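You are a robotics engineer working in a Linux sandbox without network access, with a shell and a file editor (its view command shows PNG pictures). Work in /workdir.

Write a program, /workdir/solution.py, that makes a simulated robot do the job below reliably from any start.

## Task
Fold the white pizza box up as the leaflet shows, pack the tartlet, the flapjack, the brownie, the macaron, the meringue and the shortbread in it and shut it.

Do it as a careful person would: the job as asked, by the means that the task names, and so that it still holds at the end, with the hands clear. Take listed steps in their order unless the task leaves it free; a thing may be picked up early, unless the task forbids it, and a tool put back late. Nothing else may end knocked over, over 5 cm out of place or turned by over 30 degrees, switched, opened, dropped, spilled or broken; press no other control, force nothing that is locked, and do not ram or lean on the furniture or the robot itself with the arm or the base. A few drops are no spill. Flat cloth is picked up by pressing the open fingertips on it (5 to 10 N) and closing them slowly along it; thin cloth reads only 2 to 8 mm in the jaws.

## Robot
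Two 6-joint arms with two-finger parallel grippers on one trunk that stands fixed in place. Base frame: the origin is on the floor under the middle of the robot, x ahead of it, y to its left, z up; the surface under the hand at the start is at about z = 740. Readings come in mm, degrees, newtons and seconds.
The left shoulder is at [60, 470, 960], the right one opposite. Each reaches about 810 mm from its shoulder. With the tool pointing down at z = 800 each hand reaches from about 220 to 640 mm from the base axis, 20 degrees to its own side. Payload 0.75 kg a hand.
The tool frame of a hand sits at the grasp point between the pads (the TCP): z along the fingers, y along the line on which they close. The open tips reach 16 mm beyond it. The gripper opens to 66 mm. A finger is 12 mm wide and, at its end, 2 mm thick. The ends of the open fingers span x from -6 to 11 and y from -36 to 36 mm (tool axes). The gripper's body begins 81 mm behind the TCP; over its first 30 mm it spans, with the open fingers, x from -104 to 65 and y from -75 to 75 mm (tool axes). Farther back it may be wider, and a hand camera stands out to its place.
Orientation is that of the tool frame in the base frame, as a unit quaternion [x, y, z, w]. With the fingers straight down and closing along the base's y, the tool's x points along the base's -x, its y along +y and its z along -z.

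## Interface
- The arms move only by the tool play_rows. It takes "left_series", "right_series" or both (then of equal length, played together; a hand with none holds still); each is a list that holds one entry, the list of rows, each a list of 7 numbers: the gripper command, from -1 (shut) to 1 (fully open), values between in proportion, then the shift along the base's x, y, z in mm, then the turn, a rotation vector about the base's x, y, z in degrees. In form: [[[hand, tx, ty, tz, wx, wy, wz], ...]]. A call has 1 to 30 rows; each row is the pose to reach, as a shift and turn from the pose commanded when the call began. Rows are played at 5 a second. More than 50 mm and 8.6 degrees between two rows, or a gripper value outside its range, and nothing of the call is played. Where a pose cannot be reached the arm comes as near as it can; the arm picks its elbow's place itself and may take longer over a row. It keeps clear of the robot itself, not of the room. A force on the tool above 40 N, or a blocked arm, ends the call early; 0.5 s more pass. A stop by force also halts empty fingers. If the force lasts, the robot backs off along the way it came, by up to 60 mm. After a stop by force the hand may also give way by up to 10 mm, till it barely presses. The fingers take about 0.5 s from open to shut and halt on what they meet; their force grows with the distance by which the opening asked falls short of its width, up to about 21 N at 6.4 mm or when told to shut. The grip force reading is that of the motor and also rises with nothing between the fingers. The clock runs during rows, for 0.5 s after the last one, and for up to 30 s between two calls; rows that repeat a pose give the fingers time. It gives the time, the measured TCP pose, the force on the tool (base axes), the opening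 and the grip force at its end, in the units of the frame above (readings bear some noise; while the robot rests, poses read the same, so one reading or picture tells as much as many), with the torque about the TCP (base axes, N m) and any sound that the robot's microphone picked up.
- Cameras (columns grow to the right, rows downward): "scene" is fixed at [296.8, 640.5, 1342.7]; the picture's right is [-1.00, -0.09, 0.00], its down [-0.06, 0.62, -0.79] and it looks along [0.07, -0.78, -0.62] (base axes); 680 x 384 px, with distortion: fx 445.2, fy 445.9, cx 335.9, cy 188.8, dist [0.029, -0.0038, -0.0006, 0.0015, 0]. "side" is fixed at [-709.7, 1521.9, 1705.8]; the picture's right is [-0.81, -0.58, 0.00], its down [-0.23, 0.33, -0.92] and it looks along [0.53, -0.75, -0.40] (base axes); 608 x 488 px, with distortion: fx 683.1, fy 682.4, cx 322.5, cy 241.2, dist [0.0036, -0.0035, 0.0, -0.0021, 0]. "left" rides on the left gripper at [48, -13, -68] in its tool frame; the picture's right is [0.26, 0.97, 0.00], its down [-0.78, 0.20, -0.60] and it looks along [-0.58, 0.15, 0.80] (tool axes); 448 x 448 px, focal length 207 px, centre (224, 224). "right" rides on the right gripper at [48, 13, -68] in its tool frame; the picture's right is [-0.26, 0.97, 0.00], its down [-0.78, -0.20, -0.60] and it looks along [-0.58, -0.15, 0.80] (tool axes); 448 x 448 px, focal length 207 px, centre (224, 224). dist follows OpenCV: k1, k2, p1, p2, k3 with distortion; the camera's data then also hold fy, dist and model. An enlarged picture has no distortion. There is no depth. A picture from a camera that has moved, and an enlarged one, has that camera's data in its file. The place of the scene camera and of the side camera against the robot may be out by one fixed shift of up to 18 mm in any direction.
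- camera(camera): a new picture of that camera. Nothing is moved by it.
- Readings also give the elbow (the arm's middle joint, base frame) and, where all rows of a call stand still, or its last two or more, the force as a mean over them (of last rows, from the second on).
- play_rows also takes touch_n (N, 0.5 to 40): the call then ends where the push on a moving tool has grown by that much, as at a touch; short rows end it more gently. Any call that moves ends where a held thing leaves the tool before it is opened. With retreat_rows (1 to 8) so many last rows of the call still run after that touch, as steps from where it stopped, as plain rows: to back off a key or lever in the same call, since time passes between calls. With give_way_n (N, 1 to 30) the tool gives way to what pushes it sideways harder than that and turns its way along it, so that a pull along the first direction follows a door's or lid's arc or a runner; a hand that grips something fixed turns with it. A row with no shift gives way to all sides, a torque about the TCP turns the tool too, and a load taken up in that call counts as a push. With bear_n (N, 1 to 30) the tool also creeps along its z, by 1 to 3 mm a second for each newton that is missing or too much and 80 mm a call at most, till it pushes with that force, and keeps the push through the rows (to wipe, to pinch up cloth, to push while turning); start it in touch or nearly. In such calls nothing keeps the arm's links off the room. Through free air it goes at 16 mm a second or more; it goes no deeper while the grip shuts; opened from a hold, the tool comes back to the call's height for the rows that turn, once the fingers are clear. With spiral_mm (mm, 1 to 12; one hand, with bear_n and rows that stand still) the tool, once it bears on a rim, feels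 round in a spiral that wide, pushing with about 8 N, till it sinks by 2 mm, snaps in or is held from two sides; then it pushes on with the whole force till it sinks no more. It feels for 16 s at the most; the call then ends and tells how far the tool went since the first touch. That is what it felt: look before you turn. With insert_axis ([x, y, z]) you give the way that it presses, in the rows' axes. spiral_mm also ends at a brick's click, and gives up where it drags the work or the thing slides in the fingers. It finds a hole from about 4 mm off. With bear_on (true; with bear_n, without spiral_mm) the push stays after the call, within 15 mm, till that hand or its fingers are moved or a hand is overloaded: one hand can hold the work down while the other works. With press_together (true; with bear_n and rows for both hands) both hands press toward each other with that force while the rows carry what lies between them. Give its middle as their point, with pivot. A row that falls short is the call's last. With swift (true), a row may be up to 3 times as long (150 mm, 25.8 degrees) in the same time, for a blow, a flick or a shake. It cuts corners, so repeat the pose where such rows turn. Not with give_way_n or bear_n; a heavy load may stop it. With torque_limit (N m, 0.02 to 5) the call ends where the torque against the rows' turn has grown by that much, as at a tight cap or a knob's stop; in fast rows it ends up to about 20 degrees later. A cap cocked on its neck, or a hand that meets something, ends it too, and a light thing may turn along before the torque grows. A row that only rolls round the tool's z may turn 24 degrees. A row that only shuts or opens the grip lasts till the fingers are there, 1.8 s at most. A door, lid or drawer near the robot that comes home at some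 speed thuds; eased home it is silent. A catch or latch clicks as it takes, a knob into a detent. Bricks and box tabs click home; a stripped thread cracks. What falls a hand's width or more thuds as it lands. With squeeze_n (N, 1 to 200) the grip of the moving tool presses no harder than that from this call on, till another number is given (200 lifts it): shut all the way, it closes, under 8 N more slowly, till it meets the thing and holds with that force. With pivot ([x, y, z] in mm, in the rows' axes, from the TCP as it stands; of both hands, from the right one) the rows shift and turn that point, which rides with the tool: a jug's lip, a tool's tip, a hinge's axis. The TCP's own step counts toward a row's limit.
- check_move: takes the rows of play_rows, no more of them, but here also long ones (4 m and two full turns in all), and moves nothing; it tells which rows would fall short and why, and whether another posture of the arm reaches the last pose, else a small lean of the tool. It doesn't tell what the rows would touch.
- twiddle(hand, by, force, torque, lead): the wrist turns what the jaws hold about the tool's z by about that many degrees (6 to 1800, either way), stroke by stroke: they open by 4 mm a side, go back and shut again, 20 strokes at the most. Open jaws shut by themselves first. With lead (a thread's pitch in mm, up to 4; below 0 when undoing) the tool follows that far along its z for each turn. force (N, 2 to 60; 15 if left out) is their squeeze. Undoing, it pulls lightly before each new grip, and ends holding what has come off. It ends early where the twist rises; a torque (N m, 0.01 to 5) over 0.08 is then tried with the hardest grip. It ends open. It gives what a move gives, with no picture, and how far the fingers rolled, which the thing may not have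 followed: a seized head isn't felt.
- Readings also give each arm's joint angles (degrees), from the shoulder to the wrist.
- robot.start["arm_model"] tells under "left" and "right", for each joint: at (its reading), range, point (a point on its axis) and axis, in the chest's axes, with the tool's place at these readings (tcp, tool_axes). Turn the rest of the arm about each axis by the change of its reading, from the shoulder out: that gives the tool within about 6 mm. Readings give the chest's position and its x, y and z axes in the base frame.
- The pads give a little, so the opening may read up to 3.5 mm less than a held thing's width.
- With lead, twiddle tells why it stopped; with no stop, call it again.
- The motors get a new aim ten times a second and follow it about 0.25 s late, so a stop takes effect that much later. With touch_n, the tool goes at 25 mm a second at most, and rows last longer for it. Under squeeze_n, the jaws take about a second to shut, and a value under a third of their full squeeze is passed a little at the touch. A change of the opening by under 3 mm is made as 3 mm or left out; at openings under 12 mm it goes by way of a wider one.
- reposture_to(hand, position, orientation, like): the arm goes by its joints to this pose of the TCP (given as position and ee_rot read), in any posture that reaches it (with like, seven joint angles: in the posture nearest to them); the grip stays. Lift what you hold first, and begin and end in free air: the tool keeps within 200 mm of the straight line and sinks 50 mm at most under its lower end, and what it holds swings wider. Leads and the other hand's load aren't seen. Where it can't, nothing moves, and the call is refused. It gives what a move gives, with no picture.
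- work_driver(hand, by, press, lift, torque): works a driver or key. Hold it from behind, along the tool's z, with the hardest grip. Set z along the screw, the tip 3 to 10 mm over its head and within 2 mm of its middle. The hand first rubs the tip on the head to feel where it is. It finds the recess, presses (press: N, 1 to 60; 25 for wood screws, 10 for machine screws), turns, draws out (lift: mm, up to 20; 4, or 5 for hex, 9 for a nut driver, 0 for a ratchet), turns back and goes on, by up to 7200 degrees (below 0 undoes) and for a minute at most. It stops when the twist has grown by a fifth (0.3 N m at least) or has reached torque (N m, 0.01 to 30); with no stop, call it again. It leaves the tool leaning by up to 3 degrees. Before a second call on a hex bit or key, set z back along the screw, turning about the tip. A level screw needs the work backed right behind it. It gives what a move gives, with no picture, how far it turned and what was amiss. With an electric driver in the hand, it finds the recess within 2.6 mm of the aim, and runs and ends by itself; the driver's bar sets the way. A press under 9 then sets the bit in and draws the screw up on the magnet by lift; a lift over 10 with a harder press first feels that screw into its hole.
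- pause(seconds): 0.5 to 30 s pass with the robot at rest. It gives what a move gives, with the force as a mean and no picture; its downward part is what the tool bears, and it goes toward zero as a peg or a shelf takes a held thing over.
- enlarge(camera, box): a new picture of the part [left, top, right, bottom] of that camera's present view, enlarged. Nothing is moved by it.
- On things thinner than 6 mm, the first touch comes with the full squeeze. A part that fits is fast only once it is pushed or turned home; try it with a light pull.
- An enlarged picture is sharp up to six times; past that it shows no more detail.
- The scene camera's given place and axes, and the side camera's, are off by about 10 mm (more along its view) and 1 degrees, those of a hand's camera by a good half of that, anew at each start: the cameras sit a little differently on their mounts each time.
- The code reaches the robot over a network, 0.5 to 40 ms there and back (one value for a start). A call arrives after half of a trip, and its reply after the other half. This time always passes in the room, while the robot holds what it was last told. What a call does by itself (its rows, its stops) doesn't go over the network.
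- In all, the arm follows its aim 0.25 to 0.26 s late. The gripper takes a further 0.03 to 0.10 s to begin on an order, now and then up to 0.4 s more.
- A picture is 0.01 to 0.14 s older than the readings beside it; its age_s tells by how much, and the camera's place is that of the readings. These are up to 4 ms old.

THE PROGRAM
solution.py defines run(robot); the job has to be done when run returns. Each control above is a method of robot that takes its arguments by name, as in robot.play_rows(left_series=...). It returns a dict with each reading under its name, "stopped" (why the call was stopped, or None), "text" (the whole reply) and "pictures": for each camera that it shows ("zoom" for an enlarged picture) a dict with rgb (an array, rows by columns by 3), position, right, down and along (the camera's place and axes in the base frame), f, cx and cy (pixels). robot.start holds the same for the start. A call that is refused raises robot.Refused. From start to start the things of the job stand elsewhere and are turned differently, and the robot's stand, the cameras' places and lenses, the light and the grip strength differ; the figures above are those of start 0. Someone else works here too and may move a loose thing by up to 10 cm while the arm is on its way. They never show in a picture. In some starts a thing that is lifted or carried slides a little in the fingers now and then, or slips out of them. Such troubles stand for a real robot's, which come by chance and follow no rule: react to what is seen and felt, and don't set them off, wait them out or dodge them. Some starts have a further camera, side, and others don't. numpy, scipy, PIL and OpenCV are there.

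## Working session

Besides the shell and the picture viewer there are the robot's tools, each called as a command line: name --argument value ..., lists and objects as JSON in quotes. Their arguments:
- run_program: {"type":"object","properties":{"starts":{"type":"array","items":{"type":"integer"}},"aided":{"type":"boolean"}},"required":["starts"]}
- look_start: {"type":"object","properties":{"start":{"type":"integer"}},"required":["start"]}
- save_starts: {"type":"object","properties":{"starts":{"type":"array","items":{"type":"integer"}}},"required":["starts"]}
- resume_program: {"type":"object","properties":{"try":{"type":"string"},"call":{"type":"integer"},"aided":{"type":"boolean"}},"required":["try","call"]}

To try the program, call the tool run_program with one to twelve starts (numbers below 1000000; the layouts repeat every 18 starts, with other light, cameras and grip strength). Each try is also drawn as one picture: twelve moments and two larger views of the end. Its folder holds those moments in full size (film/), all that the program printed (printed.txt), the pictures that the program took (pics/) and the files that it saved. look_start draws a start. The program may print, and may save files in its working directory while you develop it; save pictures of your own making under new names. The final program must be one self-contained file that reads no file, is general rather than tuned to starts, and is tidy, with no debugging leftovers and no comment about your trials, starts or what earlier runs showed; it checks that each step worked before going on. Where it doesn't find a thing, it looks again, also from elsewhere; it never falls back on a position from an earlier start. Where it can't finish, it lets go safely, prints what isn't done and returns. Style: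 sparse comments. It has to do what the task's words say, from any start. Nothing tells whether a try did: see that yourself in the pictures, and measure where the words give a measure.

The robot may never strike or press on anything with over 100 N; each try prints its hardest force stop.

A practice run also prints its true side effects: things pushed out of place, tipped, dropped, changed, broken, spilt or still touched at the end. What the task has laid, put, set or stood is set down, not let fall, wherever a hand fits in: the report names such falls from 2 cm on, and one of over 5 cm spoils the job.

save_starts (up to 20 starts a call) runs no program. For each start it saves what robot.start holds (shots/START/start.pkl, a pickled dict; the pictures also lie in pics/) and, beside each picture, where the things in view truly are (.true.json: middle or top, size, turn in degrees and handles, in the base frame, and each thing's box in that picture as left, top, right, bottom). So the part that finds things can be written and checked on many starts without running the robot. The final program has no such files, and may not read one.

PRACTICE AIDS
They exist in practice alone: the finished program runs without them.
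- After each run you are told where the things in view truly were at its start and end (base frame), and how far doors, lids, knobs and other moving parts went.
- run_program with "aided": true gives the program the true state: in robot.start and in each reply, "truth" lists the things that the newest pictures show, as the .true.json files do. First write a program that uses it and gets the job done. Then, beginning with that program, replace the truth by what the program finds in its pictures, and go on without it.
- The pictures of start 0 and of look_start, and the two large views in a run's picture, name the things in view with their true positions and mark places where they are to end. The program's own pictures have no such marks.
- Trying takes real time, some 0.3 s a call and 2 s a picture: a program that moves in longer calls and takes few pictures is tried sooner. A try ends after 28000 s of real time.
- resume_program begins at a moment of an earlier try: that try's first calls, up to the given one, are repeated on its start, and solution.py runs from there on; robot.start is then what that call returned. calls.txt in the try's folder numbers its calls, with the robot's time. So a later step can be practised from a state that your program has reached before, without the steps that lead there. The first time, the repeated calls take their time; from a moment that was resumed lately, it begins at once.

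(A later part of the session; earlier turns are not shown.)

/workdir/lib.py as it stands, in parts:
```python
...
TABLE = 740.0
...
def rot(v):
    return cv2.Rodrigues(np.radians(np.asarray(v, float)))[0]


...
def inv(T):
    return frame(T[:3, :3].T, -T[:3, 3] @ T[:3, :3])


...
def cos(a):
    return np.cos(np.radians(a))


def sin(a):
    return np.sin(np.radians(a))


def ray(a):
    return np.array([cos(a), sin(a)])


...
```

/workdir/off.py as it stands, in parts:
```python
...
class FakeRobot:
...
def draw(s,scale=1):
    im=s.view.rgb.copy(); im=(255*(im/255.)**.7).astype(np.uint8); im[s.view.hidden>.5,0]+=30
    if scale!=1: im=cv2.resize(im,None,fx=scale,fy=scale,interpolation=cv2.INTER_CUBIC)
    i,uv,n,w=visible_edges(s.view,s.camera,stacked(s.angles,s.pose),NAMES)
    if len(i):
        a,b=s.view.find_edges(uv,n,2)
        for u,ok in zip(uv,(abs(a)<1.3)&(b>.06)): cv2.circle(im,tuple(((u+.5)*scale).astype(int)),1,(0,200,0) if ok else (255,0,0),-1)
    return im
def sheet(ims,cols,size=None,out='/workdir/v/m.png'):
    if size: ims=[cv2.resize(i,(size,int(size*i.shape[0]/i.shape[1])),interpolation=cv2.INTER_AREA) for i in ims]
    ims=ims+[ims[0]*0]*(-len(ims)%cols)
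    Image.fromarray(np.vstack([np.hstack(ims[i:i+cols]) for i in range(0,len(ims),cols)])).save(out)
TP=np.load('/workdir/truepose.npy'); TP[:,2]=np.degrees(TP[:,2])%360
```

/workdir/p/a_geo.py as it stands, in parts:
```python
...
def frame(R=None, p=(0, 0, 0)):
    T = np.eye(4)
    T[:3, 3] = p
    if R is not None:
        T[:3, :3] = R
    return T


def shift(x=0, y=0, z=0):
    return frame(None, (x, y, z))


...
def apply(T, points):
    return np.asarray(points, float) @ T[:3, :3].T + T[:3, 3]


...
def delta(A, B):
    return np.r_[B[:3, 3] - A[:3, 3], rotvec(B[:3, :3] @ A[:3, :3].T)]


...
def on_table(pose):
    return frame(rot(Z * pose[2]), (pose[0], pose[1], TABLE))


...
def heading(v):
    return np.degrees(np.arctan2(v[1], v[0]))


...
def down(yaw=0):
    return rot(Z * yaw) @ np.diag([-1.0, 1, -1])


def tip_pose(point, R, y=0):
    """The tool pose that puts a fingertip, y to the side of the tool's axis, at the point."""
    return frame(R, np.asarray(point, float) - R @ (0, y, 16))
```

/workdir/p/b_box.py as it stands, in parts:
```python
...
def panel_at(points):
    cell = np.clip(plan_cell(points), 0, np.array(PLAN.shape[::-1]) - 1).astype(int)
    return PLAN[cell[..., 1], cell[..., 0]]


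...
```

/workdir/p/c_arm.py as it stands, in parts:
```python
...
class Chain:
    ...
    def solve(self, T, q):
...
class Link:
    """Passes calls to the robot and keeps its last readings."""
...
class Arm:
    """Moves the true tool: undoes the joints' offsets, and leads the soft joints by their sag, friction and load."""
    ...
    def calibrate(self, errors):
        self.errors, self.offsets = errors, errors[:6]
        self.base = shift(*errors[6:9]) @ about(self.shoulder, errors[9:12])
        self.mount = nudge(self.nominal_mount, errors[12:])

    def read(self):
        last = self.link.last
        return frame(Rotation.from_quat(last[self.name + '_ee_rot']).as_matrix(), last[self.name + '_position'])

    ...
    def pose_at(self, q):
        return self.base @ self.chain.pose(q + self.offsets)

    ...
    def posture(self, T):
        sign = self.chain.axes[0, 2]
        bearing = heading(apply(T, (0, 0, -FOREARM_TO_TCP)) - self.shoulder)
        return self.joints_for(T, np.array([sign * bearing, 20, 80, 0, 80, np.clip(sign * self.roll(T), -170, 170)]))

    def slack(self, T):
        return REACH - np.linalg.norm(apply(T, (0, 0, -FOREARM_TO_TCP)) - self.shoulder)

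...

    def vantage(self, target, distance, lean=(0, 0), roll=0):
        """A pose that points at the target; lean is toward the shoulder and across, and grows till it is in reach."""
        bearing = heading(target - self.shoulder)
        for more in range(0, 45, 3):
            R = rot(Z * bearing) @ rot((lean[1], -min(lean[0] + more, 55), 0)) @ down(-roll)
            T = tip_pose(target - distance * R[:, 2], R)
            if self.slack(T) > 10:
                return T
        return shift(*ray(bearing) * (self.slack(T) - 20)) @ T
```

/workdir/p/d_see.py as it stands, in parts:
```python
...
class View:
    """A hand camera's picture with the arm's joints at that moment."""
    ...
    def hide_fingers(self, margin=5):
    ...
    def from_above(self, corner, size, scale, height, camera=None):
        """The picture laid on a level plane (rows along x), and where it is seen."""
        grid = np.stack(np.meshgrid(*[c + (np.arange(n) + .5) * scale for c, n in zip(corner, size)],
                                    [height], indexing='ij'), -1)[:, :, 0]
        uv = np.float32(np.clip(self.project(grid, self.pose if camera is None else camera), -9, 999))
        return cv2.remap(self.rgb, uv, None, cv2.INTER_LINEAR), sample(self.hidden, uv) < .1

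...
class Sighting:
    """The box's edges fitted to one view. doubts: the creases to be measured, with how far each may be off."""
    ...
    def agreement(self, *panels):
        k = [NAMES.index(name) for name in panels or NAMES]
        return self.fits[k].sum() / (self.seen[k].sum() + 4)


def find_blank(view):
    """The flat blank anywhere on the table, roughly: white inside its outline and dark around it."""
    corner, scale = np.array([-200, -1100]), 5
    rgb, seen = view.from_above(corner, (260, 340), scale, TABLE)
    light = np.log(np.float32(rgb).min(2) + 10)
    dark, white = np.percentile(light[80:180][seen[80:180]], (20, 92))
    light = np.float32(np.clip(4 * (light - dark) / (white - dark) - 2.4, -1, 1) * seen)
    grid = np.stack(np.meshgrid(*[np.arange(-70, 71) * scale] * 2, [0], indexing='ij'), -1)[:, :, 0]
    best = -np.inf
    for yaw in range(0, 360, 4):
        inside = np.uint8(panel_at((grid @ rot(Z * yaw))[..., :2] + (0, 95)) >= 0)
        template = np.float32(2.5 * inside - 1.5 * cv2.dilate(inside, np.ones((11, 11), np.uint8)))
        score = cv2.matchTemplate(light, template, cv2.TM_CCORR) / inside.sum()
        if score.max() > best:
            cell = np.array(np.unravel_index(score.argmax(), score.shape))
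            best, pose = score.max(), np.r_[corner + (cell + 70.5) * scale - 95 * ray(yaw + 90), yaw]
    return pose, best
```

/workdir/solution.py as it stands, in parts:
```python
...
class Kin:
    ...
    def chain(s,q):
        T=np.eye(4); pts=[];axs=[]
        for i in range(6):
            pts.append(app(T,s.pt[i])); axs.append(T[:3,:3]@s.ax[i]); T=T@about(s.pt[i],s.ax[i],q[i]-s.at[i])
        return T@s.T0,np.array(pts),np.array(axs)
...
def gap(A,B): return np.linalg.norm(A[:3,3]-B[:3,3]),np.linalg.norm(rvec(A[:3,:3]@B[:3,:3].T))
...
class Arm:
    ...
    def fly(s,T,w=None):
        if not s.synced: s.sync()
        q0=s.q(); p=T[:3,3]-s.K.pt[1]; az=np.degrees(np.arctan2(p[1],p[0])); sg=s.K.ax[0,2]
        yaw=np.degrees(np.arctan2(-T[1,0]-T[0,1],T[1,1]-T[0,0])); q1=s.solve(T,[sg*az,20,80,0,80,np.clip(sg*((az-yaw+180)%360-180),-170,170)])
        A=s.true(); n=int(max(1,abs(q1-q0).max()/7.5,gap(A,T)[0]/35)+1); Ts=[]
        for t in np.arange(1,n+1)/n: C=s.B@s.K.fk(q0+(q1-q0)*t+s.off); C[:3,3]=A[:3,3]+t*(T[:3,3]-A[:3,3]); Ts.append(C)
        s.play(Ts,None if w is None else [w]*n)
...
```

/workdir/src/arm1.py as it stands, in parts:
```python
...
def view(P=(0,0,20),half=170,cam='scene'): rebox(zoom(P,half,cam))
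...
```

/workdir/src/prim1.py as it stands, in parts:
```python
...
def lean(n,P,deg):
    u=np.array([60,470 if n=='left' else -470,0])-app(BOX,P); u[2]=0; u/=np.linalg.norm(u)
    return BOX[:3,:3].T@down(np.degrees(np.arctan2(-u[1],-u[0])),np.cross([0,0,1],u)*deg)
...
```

View /workdir/v/lay.png

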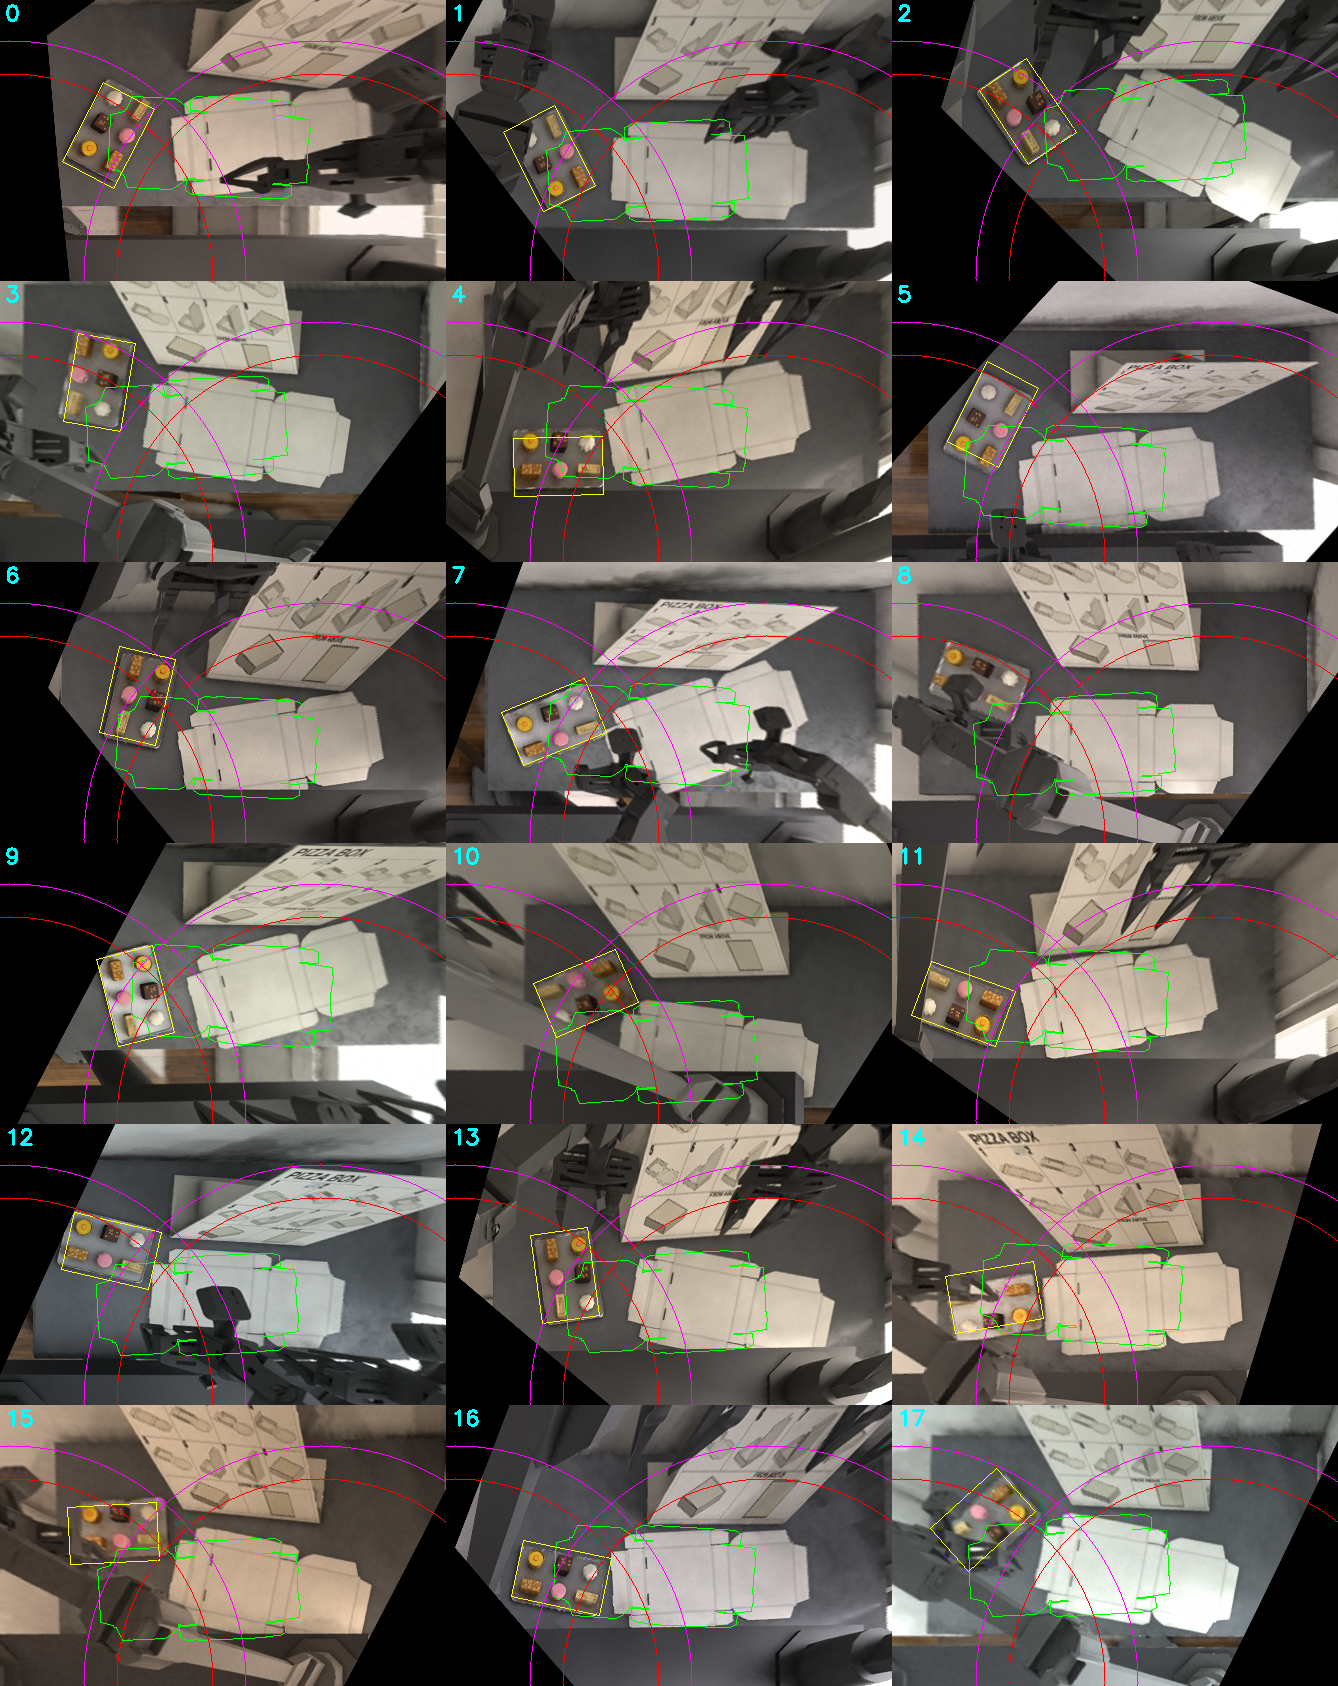

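```bash
cd /workdir; python3 - <<'E'
import re
s=open('p/c_arm.py').read()
i=s.index('    def vantage(')
s=s[:i]+'''    def vantage(self, target, distance, lean=(0, 0), roll=0, aim=25):
        """A pose from which the camera sees the target, aim degrees off the tool's axis.
        The lean, toward the shoulder and across, grows till the pose is in reach."""
        bearing = heading(target - self.shoulder)
        for more in range(0, 45, 3):
            R = rot(Z * bearing) @ rot((lean[1], -min(lean[0] + more, 35), 0)) @ down(-roll)
            T = frame(R, target - R @ (self.mount[:3, 3] + distance * np.array([-sin(aim), 0, cos(aim)])))
            if self.slack(T) > 15:
                break
        for _ in range(3):
            T = shift(*ray(bearing) * min(0, self.slack(T) - 15)) @ T
        return T
'''
open('p/c_arm.py','w').write(s)
s=open('p/d_see.py').read()
i=s.index('def find_blank(')
s=s[:i]+'''def find_blank(view):
    """Likely poses of the flat blank anywhere on the table: white inside its outline and dark around it."""
    corner, scale = np.array([-200, -1100]), 5
    rgb, seen = view.from_above(corner, (230, 340), scale, TABLE)
    light = np.log(np.float32(rgb).min(2) + 10)
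    if seen[70:140].sum() < 500:
        return []
    dark, white = np.percentile(light[70:140][seen[70:140]], (20, 90))
    light = np.float32(np.clip(4 * (light - dark) / (white - dark) - 2, -1, 1) * seen)
    grid = np.stack(np.meshgrid(*[np.arange(-70, 71) * scale] * 2, [0], indexing='ij'), -1)[:, :, 0]
    found = []
    for yaw in range(120, 241, 4):
        inside = np.uint8(panel_at((grid @ rot(Z * yaw))[..., :2] + (0, 95)) >= 0)
        template = np.float32(2.5 * inside - 1.5 * cv2.dilate(inside, np.ones((11, 11), np.uint8)))
        score = cv2.matchTemplate(light, template, cv2.TM_CCORR)
        for cell in np.argwhere(score == cv2.dilate(score, np.ones((15, 15), np.uint8))):
            found.append((score[tuple(cell)], *(corner + (cell + 70.5) * scale - 95 * ray(yaw + 90)), yaw))
    poses = []
    for pose in np.array(sorted(found, reverse=True))[:60, 1:]:
        if all(np.linalg.norm(pose[:2] - other[:2]) > 70 for other in poses):
            poses.append(pose)
    return poses[:3]
'''
open('p/d_see.py','w').write(s)
E
cat > t1.py <<'E'
from off import *
ims=[]
for n in range(18):
    S=pickle.load(open(f'shots/{n}/start.pkl','rb')); link=Link(FakeRobot(S)); A=Arm(link,'right'); v=View(A,S['pictures']['right']); v.hide_fingers(15)
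    t=time.time(); poses=find_blank(v); t1=time.time()
    ss=[Sighting(v,pose,{}, {},(.01,.01),(15,5),(25,20,12,8,5,3,2),search=False) for pose in poses]
    s=max(ss,key=lambda s:s.fits.sum())
    print(n,s.pose-TP[n],[(int(s.seen.sum()),round(float(s.agreement()),2)) for s in ss],'%.2f %.2f'%(t1-t,time.time()-t1)); ims.append(draw(s))
E
python3 t1.py
```

```text
0 [-32.8  -5.5   2.6] [(525, 0.99), (506, 0.09), (513, 0.11)] 0.12 0.52
1 [ 5.9  7.9 -1.9] [(373, 0.89), (373, 0.06), (389, 0.07)] 0.14 0.49
2 [-52.2 -14.4  -5.4] [(403, 0.86), (405, 0.28), (377, 0.23)] 0.13 0.39
3 [-21.5   2.3   0. ] [(517, 0.94), (461, 0.11), (471, 0.09)] 0.10 0.45
4 [-9.1 18.7 -2.6] [(539, 0.94), (475, 0.13), (500, 0.17)] 0.10 0.50
5 [33.2  0.6 -2.4] [(390, 0.83), (512, 0.07), (311, 0.1)] 0.10 0.44
6 [-9.6  2.5  3.2] [(392, 0.95), (431, 0.03), (546, 0.11)] 0.12 0.48
7 [ 8.7 -9.4  0.3] [(214, 0.29), (209, 0.98), (135, 0.06)] 0.11 0.35
8 [ -5.7 -14.5   0.9] [(336, 0.95), (205, 0.08), (244, 0.06)] 0.13 0.34
9 [-33.4  19.3  -5.8] [(517, 0.98), (452, 0.08), (468, 0.11)] 0.10 0.44
10 [13.9 44.3 -0.8] [(362, 0.86), (427, 0.1), (305, 0.19)] 0.11 0.46
11 [-26.   -0.4  -5.6] [(349, 0.97), (356, 0.1), (424, 0.1)] 0.12 0.47
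12 [3.4 0.6 3. ] [(313, 0.98), (359, 0.07), (300, 0.08)] 0.11 0.40
13 [-0.  -1.4  4. ] [(231, 0.94), (325, 0.08), (362, 0.11)] 0.11 0.48
14 [ 17.  -13.5   0.4] [(385, 0.99), (504, 0.09), (425, 0.05)] 0.24 0.44
15 [ 6.4 23.   0.1] [(473, 0.92), (499, 0.05), (425, 0.13)] 0.11 0.51
16 [34.5 17.8  5.8] [(488, 0.99), (473, 0.06), (503, 0.06)] 0.13 0.52
17 [-11.8   2.   -1.6] [(442, 0.98), (380, 0.08), (467, 0.08)] 0.11 0.41
```

```bash
cd /workdir; cat > p/e_cal.py <<'E'


# ---------------------------------------------------------------- calibration

ERROR_SPREAD = np.repeat([3, 3, 10, 1, 6, .8], 3)
# point of the blank, distance, lean, roll
VANTAGES = {
    'right': [((0, 70), 330, (0, 0), 0), ((0, 0), 220, (25, 0), 60), ((0, -60), 200, (5, 22), 110),
              ((0, 180), 200, (-15, 15), 40), ((0, 270), 190, (0, -25), -30), ((0, 200), 210, (30, -10), -110),
              ((0, -40), 190, (20, 25), -70), ((0, -110), 170, (0, -20), -10), ((0, 130), 240, (-20, 0), 10)],
    'left': [((0, -40), 340, (0, 0), 0), ((0, -100), 220, (25, 20), 60), ((0, -120), 200, (30, 0), 110),
             ((0, -130), 190, (10, -20), 20), ((0, -100), 220, (35, -15), -60), ((0, -130), 200, (25, 15), -110),
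             ((0, -150), 160, (20, 25), -20), ((0, -60), 260, (10, -10), 10)],
}


def rough_sighting(view, guess, doubt):
    """The camera's place against the flat blank, for an arm that isn't calibrated yet; None if it isn't seen."""
    def fit(pose, doubt):
        reaches = [r for r in (25, 20, 12, 8, 5, 3, 2) if r < 2 * doubt]
        return Sighting(view, pose, {}, {}, (.01, .01), (doubt, doubt / 3), reaches, search=False)

    view.hide_fingers(15)
    if guess is not None:
        sighting = fit(guess, doubt)
        if sighting.agreement() > .7:
            return sighting
    good = [s for s in (fit(pose, 15) for pose in find_blank(view)) if s.agreement() > .65]
    return max(good, key=lambda s: s.fits.sum(), default=None)


def fit_errors(arm, sightings, pose):
    """Fits the arm's errors and the blank's pose to the sightings; gives that pose and the worst misfit."""
    floor = np.diag(np.repeat([.15, .04], 3) ** 2)
    data = [(s.view.joints, inv(on_table(s.pose)) @ s.camera,
             np.linalg.cholesky(np.linalg.inv(s.covariance[:6, :6] / 12 + floor)).T) for s in sightings]

    def residuals(x):
        arm.calibrate(x[:18])
        box = on_table(x[18:])
        misfit = [weight @ delta(box @ camera, arm.pose_at(q) @ arm.mount) for q, camera, weight in data]
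        return np.r_[np.concatenate(misfit), x[:18] / ERROR_SPREAD]

    x = least_squares(residuals, np.r_[arm.errors, pose], x_scale=np.r_[ERROR_SPREAD, 20, 20, 3],
                      loss='soft_l1', f_scale=2, max_nfev=12, ftol=1e-3).x
    misfit = residuals(x)[:-18].reshape(-1, 6)
    arm.goal = arm.pose
    return x[18:], np.linalg.norm(misfit, axis=1).max()
E
cat > dbg_cal.py <<'E'


import pickle,time
np.set_printoptions(suppress=True,linewidth=200,precision=1)
def run(robot):
    link=Link(robot); R=Arm(link,'right'); L=Arm(link,'left'); log=[]
    def snap(A):
        r=link('camera',camera=A.name); v=View(A,r['pictures'][A.name]); log.append((A.name,{k:x for k,x in r.items()})); return v
    def park(A): A.fly(frame(down(0),(300,330,1040) if A is L else (300,-480,1060)),66)
    try:
        s=rough_sighting(View(R,robot.start['pictures']['right']),None,15); pose,w=fit_errors(R,[s],s.pose)
        park(L)
        for A in (R,L):
            ss=[]
            if A is L:
                park(R)
                for tgt,ro in (((460,220,TABLE),0),((460,120,TABLE),60)):
                    L.fly(L.vantage(np.array(tgt),340,(0,0),ro,aim=30)); snap(L)
            for k,(pt,d,lean,roll) in enumerate(VANTAGES[A.name]):
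                T=A.vantage(apply(on_table(pose),(*pt,0)),d,lean,roll); A.fly(T,66 if k%2==0 else 36)
                g=gap(A.pose,T); v=snap(A); t=time.process_time(); s=rough_sighting(v,pose,15 if len(ss)<3 else 6)
                if s is None: print(A.name,k,'unseen'); continue
                d=delta(v.pose,s.camera); ss.append(s); pose,w=fit_errors(A,ss,s.pose if len(ss)==1 else pose)
                print(A.name[0],k,'t',link.last['time'],'miss',g,'ag %.2f'%s.agreement(),s.seen.sum(),d,'w %.1f'%w,pose,'%.1f'%(time.process_time()-t))
            print(A.name,A.errors)
        park(L)
        if abs(robot.start['left_position'][0]-324.1)<.2:
            for name,Rm in (('y+',down(90)),('y-',down(-90)),('x',down(0)),('x180',down(170))):
              for y in (-150,-400):
                out=[]
                for x in range(300,170,-12):
                    T=tip_pose((x,y,742),Rm); q=R.posture(T); C=R.chain.pose(q)
                    r=robot.check_move(right_series=[[[1,*delta(R.command,shift(z=200)@C).tolist()],[1,*delta(R.command,C).tolist()]]])
                    out.append(r['text'])
                    if out[-1]!=out[0] or len(out)==1: print(name,y,x,C[:3,3],r['text'][:300].replace('\n',' | '))
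                    if out[-1]!=out[0]: break
    finally:
        pickle.dump((robot.start,log,R.errors,L.errors),open('log.pkl','wb'))
E
cat p/[a-y]_*.py dbg_cal.py > solution.py; python3 -c "import solution"
```

```text
(no output)
```

run_program --starts '[0]'

```text
start 0: the program ran to its end; ended at 43 s after 95 calls; force stops 0; side effects: none; picture: runs/083_start0/film.png
truly, at the start (base frame, mm): white pizza box middle [452.0, -228.0, 741.0], turned -175.0 degrees; tartlet middle [434.0, 248.0, 753.0], turned -114.0 degrees; white pizza box inside top [452.0, -230.0, 743.0], turned -175.0 degrees; flapjack middle [395.0, 176.0, 753.0], turned -30.0 degrees; brownie middle [510.0, 208.0, 754.0], turned -123.0 degrees; macaron middle [471.0, 135.0, 754.0], turned -111.0 degrees; meringue middle [586.0, 167.0, 754.0], turned -25.0 degrees; shortbread middle [547.0, 95.0, 752.0], turned -32.0 degrees; white pizza box right front ear middle [315.0, -108.0, 741.0], turned to -0.0 degrees (shut 90.0, open 0.0); white pizza box right side middle [327.0, -240.0, 741.0], turned to 0.0 degrees (shut 90.0, open 0.0); white pizza box front wall middle [440.0, -98.0, 741.0], turned to -0.0 degrees (shut 90.0, open 0.0); small baking tray middle [490.0, 171.0, 744.0], turned -118.0 degrees; white pizza box wall top middle [437.0, -70.0, 741.0], turned to 0.0 degrees (shut 90.0, open 0.0); white pizza box inner wall middle [435.0, -44.0, 741.0], turned to 0.0 degrees (shut 90.0, open 0.0); white pizza box right back ear middle [339.0, -369.0, 741.0], turned to 0.0 degrees (shut 90.0, open 0.0); white pizza box left front ear middle [564.0, -84.0, 741.0], turned to -0.0 degrees (shut 90.0, open 0.0)
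truly, at the end (base frame, mm): white pizza box middle [452.0, -228.0, 741.0], turned -175.0 degrees; tartlet middle [434.0, 248.0, 753.0], turned -114.0 degrees; white pizza box inside top [452.0, -230.0, 743.0], turned -175.0 degrees; flapjack middle [395.0, 176.0, 753.0], turned -30.0 degrees; brownie middle [510.0, 208.0, 754.0], turned -123.0 degrees; macaron middle [471.0, 135.0, 754.0], turned -111.0 degrees; meringue middle [586.0, 167.0, 754.0], turned -25.0 degrees; shortbread middle [547.0, 95.0, 752.0], turned -32.0 degrees; white pizza box right lid wing middle [361.0, -497.0, 741.0], turned to 0.0 degrees (shut 90.0, open 0.0); white pizza box right back ear middle [339.0, -369.0, 741.0], turned to 0.0 degrees (shut 90.0, open 0.0); white pizza box lid middle [476.0, -483.0, 741.0], turned to 0.0 degrees (shut 90.0, open 0.0); white pizza box back wall middle [464.0, -358.0, 741.0], turned to -0.0 degrees (shut 90.0, open 0.0); small baking tray middle [490.0, 171.0, 744.0], turned -118.0 degrees; white pizza box right side middle [327.0, -240.0, 741.0], turned to 0.0 degrees (shut 90.0, open 0.0); white pizza box lid flap middle [488.0, -604.0, 741.0], turned to 0.0 degrees (shut 90.0, open 0.0); white pizza box left lid wing middle [592.0, -475.0, 741.0], turned to 0.0 degrees (shut 90.0, open 0.0)
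truly, parts that move: white pizza box right front ear turns from 90 (shut) to 0 (open) degrees: -0 at the start, -0 to -0 on the way, -0 at the end; white pizza box right side turns from 90 (shut) to 0 (open) degrees: 0 at the start, 0 to 0 on the way, 0 at the end; white pizza box front wall turns from 90 (shut) to 0 (open) degrees: -0 at the start, -0 to -0 on the way, -0 at the end; white pizza box wall top turns from 90 (shut) to 0 (open) degrees: 0 at the start, 0 to 0 on the way, 0 at the end; white pizza box inner wall turns from 90 (shut) to 0 (open) degrees: 0 at the start, 0 to 0 on the way, 0 at the end; white pizza box right back ear turns from 90 (shut) to 0 (open) degrees: 0 at the start, 0 to 0 on the way, 0 at the end; white pizza box left front ear turns from 90 (shut) to 0 (open) degrees: -0 at the start, -0 to -0 on the way, -0 at the end; white pizza box back wall turns from 90 (shut) to 0 (open) degrees: -0 at the start, -0 to -0 on the way, -0 at the end
mm and 0.0 degrees; no clear posture reaches the last pose from here; it does with the tool turned by [-10.0, 11.0, 1.0] degrees about the base axes)
y+ -400 300 [ 290.4 -392.5  759.6] every row is in reach
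y+ -400 240 [ 230.6 -395.   759.7] right hand would fall short: row 2 (row 2: the arm would meet the robot's body; short by 44.0 mm and 0.0 degrees; no clear posture reaches the last pose from here; it does with the tool turned by [-10.0, 11.0, 1.0] degrees about the base axes)
y- -150 300 [ 284.2 -146.4  761.1] every row is in reach
y- -150 240 [ 225.  -148.9  761.3] right hand would fall short: row 2 (row 2: the arm would meet the robot's body; short by 58.0 mm and 0.0 degrees; no clear posture reaches the last pose from here; it does with the tool turned by [0.0, 15.0, 0.0] degrees about the base axes)
y- -400 300 [ 290.4 -392.4  759.6] every row is in reach
y- -400 240 [ 230.6 -395.   759.7] right hand would fall short: row 2 (row 2: the arm would meet the robot's body; short by 46.0 mm and 0.0 degrees; no clear posture reaches the last pose from here; it does with the tool turned by [0.0, 15.0, 0.0] degrees about the base axes)
x -150 300 [ 284.1 -146.4  761.1] every row is in reach
x -150 216 [ 201.3 -149.9  761.3] right hand would fall short: row 2 (row 2: the arm would meet the robot's body; short by 29.0 mm and 0.0 degrees; no clear posture reaches the last pose from here; it does with the tool turned by [-10.0, 11.0, 0.0] degrees about the base axes)
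x -400 300 [ 290.4 -392.4  759.6] every row is in reach
x -400 228 [ 218.7 -395.5  759.8] right hand would fall short: row 2 (row 2: the arm would meet the robot's body; short by 5.0 mm and 0.0 degrees; no clear posture reaches the last pose from here; it does with the tool turned by [-10.0, 11.0, 1.0] degrees about the base axes)
x180 -150 300 [ 284.2 -146.5  761.1] every row is in reach
x180 -150 216 [ 201.3 -149.9  761.3] right hand would fall short: row 2 (row 2: the arm would meet the robot's body; short by 46.0 mm and 0.0 degrees; no clear posture reaches the last pose from here; it does with the tool turned by [-8.0, 12.0, 0.0] degrees about the base axes)
x180 -400 300 [ 290.4 -392.5  759.6] every row is in reach
x180 -400 252 [ 242.6 -394.5  759.7] right hand would fall short: row 2 (row 2: the arm would meet the robot's body; short by 19.0 mm and 0.0 degrees; no clear posture reaches the last pose from here; it does with the tool turned by [-12.0, -8.0, 1.0] degrees about the base axes)
```

```bash
cd /workdir; head -c 4200 runs/083_start0/printed.txt
```

```text
r 0 t 4.8 miss [3.  0.4] ag 0.99 442 [-12.5   0.7  -7.5  -2.5  -2.7   1. ] w 45.2 [ 434.5 -229.4  187.3] 0.2
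r 1 t 6.7 miss [2.6 0.5] ag 0.96 253 [-14.7   0.2  -0.2   1.6  -1.8   1.3] w 9.9 [ 444.1 -228.2  187.2] 0.2
r 2 t 8.3 miss [3.2 0.7] ag 0.97 215 [ 5.8 -5.8 -5.4 -0.5  0.2  0.1] w 8.7 [ 447.5 -224.9  187.1] 0.2
r 3 t 10.1 miss [1.3 0.3] ag 0.97 118 [0.6 0.1 1.5 0.1 0.2 0.1] w 6.4 [ 461.5 -237.1  185.2] 0.1
r 4 t 11.4 miss [2.5 0.4] ag 0.96 87 [ 0.6 -2.   1.   0.1  0.1  0.1] w 7.4 [ 466.3 -245.1  183.9] 0.1
r 5 t 13.1 miss [1.2 0.3] ag 0.98 172 [ 0.5 -0.1  2.3 -0.1  0.   0. ] w 9.6 [ 467.3 -246.4  183.7] 0.2
r 6 t 15.2 miss [0.4 0.8] ag 0.95 76 [-1.4  0.   1.2 -0.3  0.1 -0.3] w 9.2 [ 469.9 -251.   183. ] 0.1
r 7 t 17.7 miss [1.5 0.4] ag 0.97 142 [ 0.1 -2.   0.1 -0.1  0.1 -0.1] w 8.9 [ 467.1 -245.7  183.6] 0.1
r 8 t 19.2 miss [4.6 0.5] ag 0.98 193 [-0.1 -0.   0.8  0.1  0.1  0. ] w 9.5 [ 466.8 -245.3  183.7] 0.1
right [-0.6 -0.2  0.4 -3.9 -2.8  1.9 -0.  -0.  -1.7 -0.3 -0.2 -0.  -1.   2.7 -6.2 -0.5  0.1  0.1]
l 0 t 25.2 miss [4.7 1. ] ag 0.96 334 [ 12.7 -18.9   1.4  -1.6  -0.9   1. ] w 4.6 [ 460.6 -234.7  183.4] 0.2
l 1 t 26.6 miss [1.  0.7] ag 0.97 212 [ 0.5 -0.3  0.1 -1.1 -0.2 -0.9] w 24.6 [ 460.4 -234.6  183.6] 0.2
l 2 t 28.5 miss [3.2 0.6] ag 0.94 295 [ 5.2 -1.7  1.  -0.6  0.8 -0.2] w 4.5 [ 455.6 -231.   184.9] 0.2
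l 3 t 30.5 miss [2.6 0.6] ag 0.97 175 [ 0.9 -0.5 -0.  -0.2  0.1 -0.2] w 3.4 [ 456.5 -223.8  185.4] 0.2
l 4 t 32.3 miss [3.4 0.5] ag 0.92 291 [-0.2 -0.3 -0.2 -0.  -0.1  0.2] w 3.2 [ 455.8 -224.5  185.3] 0.2
l 5 t 34.7 miss [2.8 0.5] ag 0.93 141 [-1.1  2.5 -2.6 -0.2 -0.4 -0.1] w 5.9 [ 455.8 -229.1  185.3] 0.2
l 6 t 36.7 miss [1.7 0.5] ag 0.79 134 [ 1.5 -1.3 -0.4  0.1  0.1 -0.1] w 7.0 [ 486.1 -209.2  187.9] 0.1
l 7 t 38.4 miss [4.2 0.3] ag 0.97 215 [ 0.4 -0.   0.3  0.   0.1 -0.1] w 6.9 [ 499.8 -200.4  189.1] 0.2
left [-3.   1.   0.2 -0.1 -2.3  2.9 -0.  -0.   1.3 -0.2 -1.   0.3  2.7 -0.9 -5.  -0.4 -0.  -0.2]
y+ -150 300 [ 284.1 -146.4  761.1] every row is in reach
y+ -150 240 [ 225.  -148.9  761.3] right hand would fall short: row 2 (row 2: the arm would meet the robot's body; short by 58.0 mm and 0.0 degrees; no clear posture reaches the last pose from here; it does with the tool turned by [-10.0, 11.0, 1.0] degrees about the base axes)
y+ -400 300 [ 290.4 -392.5  759.6] every row is in reach
y+ -400 240 [ 230.6 -395.   759.7] right hand would fall short: row 2 (row 2: the arm would meet the robot's body; short by 44.0 mm and 0.0 degrees; no clear posture reaches the last pose from here; it does with the tool turned by [-10.0, 11.0, 1.0] degrees about the base axes)
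y- -150 300 [ 284.2 -146.4  761.1] every row is in reach
y- -150 240 [ 225.  -148.9  761.3] right hand would fall short: row 2 (row 2: the arm would meet the robot's body; short by 58.0 mm and 0.0 degrees; no clear posture reaches the last pose from here; it does with the tool turned by [0.0, 15.0, 0.0] degrees about the base axes)
y- -400 300 [ 290.4 -392.4  759.6] every row is in reach
y- -400 240 [ 230.6 -395.   759.7] right hand would fall short: row 2 (row 2: the arm would meet the robot's body; short by 46.0 mm and 0.0 degrees; no clear posture reaches the last pose from here; it does with the tool turned by [0.0, 15.0, 0.0] degrees about the base axes)
x -150 300 [ 284.1 -146.4  761.1] every row is in reach
x -150 216 [ 201.3 -149.9  761.3] right hand would fall short: row 2 (row 2: the arm would meet the robot's body; short by 29.0 mm and 0.0 degrees; no clear posture reaches the last pose from here; it does with the tool turned by [-10.0, 11.0, 0.0] degrees about the base axes)
x -400 300 [ 290.4 -392.4  759.6] every row is in reach
x -400 228 [ 218.7 -395.5  759.8] right hand would fall short: row 2 (row 2: the arm would meet the robot's body; short by 5.0 mm and 0.0 degrees; no clear posture reaches the last pose from here; it does with the tool turned by [-10.0, 11.0, 1.0] degrees about the base axes)
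x180 -150 300 [ 284.2 -146.5  761.1] every row is in reach
x180 -150 216 [ 201.3 -149.9  761.3] right hand would fall short: row 2 (row 2: the arm would meet the robot's body; short by 46.0 mm and 0.0 degrees; no clear posture reaches the
```

```bash
cd /workdir; python3 - <<'E'
s=open('p/e_cal.py').read()
i=s.index('def fit_errors(')
s=s[:i]+'''def fit_errors(arms, sightings, pose):
    """Fits the arms' errors and the blank's pose to the sightings; gives that pose and each one's misfit in mm."""
    floor = np.diag(np.repeat([.3, .08], 3) ** 2)
    data = [(s.view, inv(on_table(s.pose)) @ s.camera,
             np.linalg.cholesky(np.linalg.inv(s.covariance[:6, :6] / 6 + floor)).T) for s in sightings]

    def residuals(x):
        for arm, errors in zip(arms, x[3:].reshape(-1, 18)):
            arm.calibrate(errors)
        misfit = [weight @ delta(on_table(x) @ camera, view.pose) for view, camera, weight in data]
        return np.r_[np.concatenate(misfit), x[3:] / np.tile(ERROR_SPREAD, len(arms))]

    x = np.concatenate([pose] + [arm.errors for arm in arms])
    for k in range(4):
        e = residuals(x)
        J = np.stack([(residuals(x + h) - e) / .01 for h in np.eye(len(x)) * .01], 1)
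        w = np.ones(len(e))
        if k > 1:
            w[:6 * len(data)] = np.repeat(1 / (1 + (e[:6 * len(data)].reshape(-1, 6) ** 2).sum(1) / 30), 6)
        x = x - np.linalg.solve(J.T @ (J * w[:, None]), J.T @ (w * e))
    misfit = np.linalg.norm(residuals(x)[:6 * len(data)].reshape(-1, 6), axis=1)
    for arm in arms:
        arm.goal = arm.pose
    return x[:3], misfit
'''
open('p/e_cal.py','w').write(s)
s=open('dbg_cal.py').read()
s=s.replace("fit_errors(R,[s],s.pose)","fit_errors([R],[s],s.pose)").replace("            ss=[]\n","").replace("        park(L)\n        for A","        park(L); ss=[]\n        for A")
s=s.replace("fit_errors(A,ss,s.pose if len(ss)==1 else pose)","fit_errors([R,L] if A is L else [R],ss,pose); w=w.max()").replace("15 if len(ss)<3 else 6","15 if k<3 else 6")
s=s[:s.index("        if abs(robot.start")]+s[s.index("    finally"):]
open('dbg_cal.py','w').write(s)
E
cat > t2.py <<'E'
from off import *
def load(d):
    S,log,eR,eL=pickle.load(open(d+'/log.pkl','rb')); link=Link(FakeRobot(S)); A={n:Arm(link,n) for n in('right','left')}
    V=[]
    for n,r in log: link.last=r; V.append(View(A[n],r['pictures'][n]))
    A['right'].calibrate(eR); A['left'].calibrate(eL)
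    return S,A,V
if __name__=='__main__':
    S,A,V=load('runs/083_start0'); R,L=A['right'],A['left']
    ss=[]
    for k,v in enumerate(V):
        if k in(9,10): continue
        s=rough_sighting(v,[466.8,-245.3,183.7] if v.arm is R else [499.8,-200.4,189.1],6); ss.append(s)
    t=time.time(); pose,m=fit_errors([R,L],ss,ss[0].pose); print(pose,m,time.time()-t); print(R.errors,L.errors,sep='\n')
    pose,m=fit_errors([R,L],ss,pose); print(pose,m); print(R.errors,L.errors,sep='\n')
    for s in ss:
        c=on_table(pose)@inv(on_table(s.pose))@s.camera; P=s.view.arm.mount
        print(s.view.arm.name[0],delta(c@inv(P)@shift(z=16),s.view.pose@inv(P)@shift(z=16)).round(2),np.sqrt(np.diag(s.covariance)[:6]/6))
    sheet([draw(s) for s in ss],6,300)
E
python3 t2.py
```

```text
Traceback (most recent call last):
  File "/workdir/t2.py", line 9, in <module>
    S,A,V=load('runs/083_start0'); R,L=A['right'],A['left']
          ~~~~^^^^^^^^^^^^^^^^^^^
  File "/workdir/t2.py", line 5, in load
    for n,r in log: link.last=r; V.append(View(A[n],r['pictures'][n]))
                                          ~~~~^^^^^^^^^^^^^^^^^^^^^^^
  File "/workdir/lib.py", line 456, in __init__
    self.arm, self.joints, self.width = arm, arm.joints, arm.width
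                                             ^^^^^^^^^^
  File "/workdir/lib.py", line 306, in joints
    q = np.array(self.link.last[self.name + '_joint angles'])[JOINTS]
                 ~~~~~~~~~~~~~~^^^^^^^^^^^^^^^^^^^^^^^^^^^^^
KeyError: 'right_joint angles'
```

View /workdir/v/m.png

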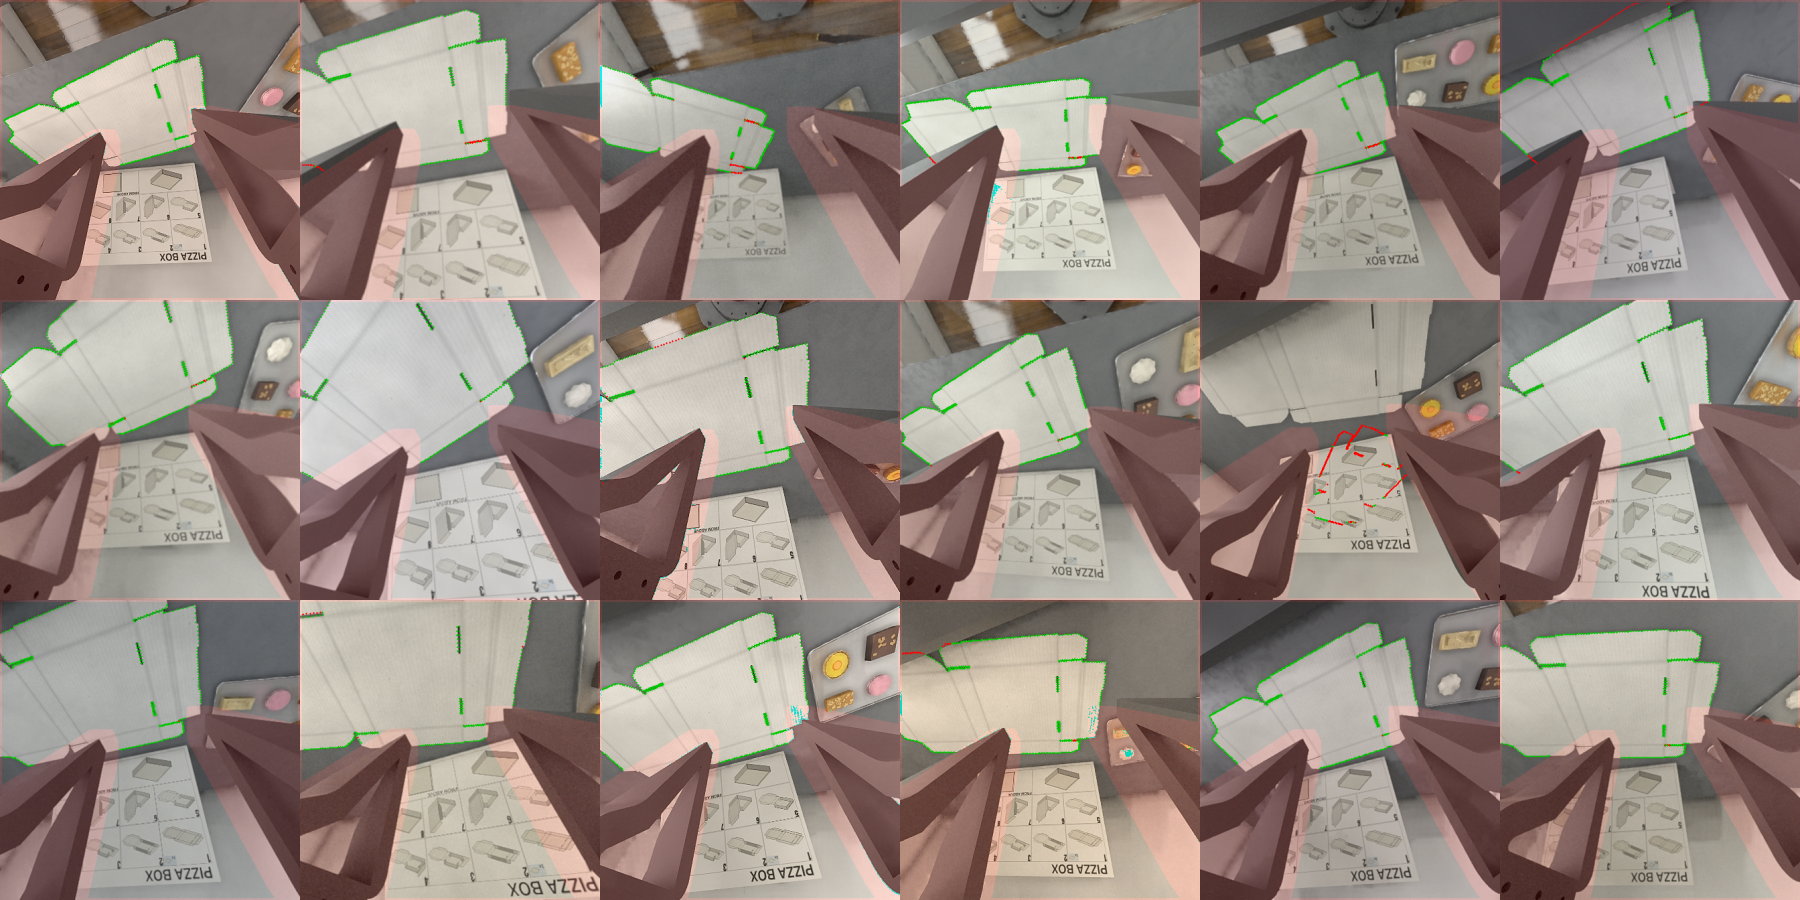

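```bash
cd /workdir; sed -i 's/roll=0, aim=25)/roll=0, aim=15)/' p/c_arm.py
sed -i "s/log.append((A.name,{k:x for k,x in r.items()}))/log.append((A.name,{**link.last,'pictures':r['pictures']}))/; s/ro,aim=30))/ro,aim=12))/; s/(460,220,TABLE),0),((460,120,TABLE),60)/(460,220,TABLE),0),((460,150,TABLE),-60)/; s/np.array(tgt),340/np.array(tgt),380/" dbg_cal.py
sed -i "s/^                print(A.name\[0\],k/                if k>6 or w>8 or s.agreement()<.8: print(A.name[0],k/" dbg_cal.py
cat p/[a-y]_*.py dbg_cal.py > solution.py; python3 -c "import solution"
```

```text
(no output)
```

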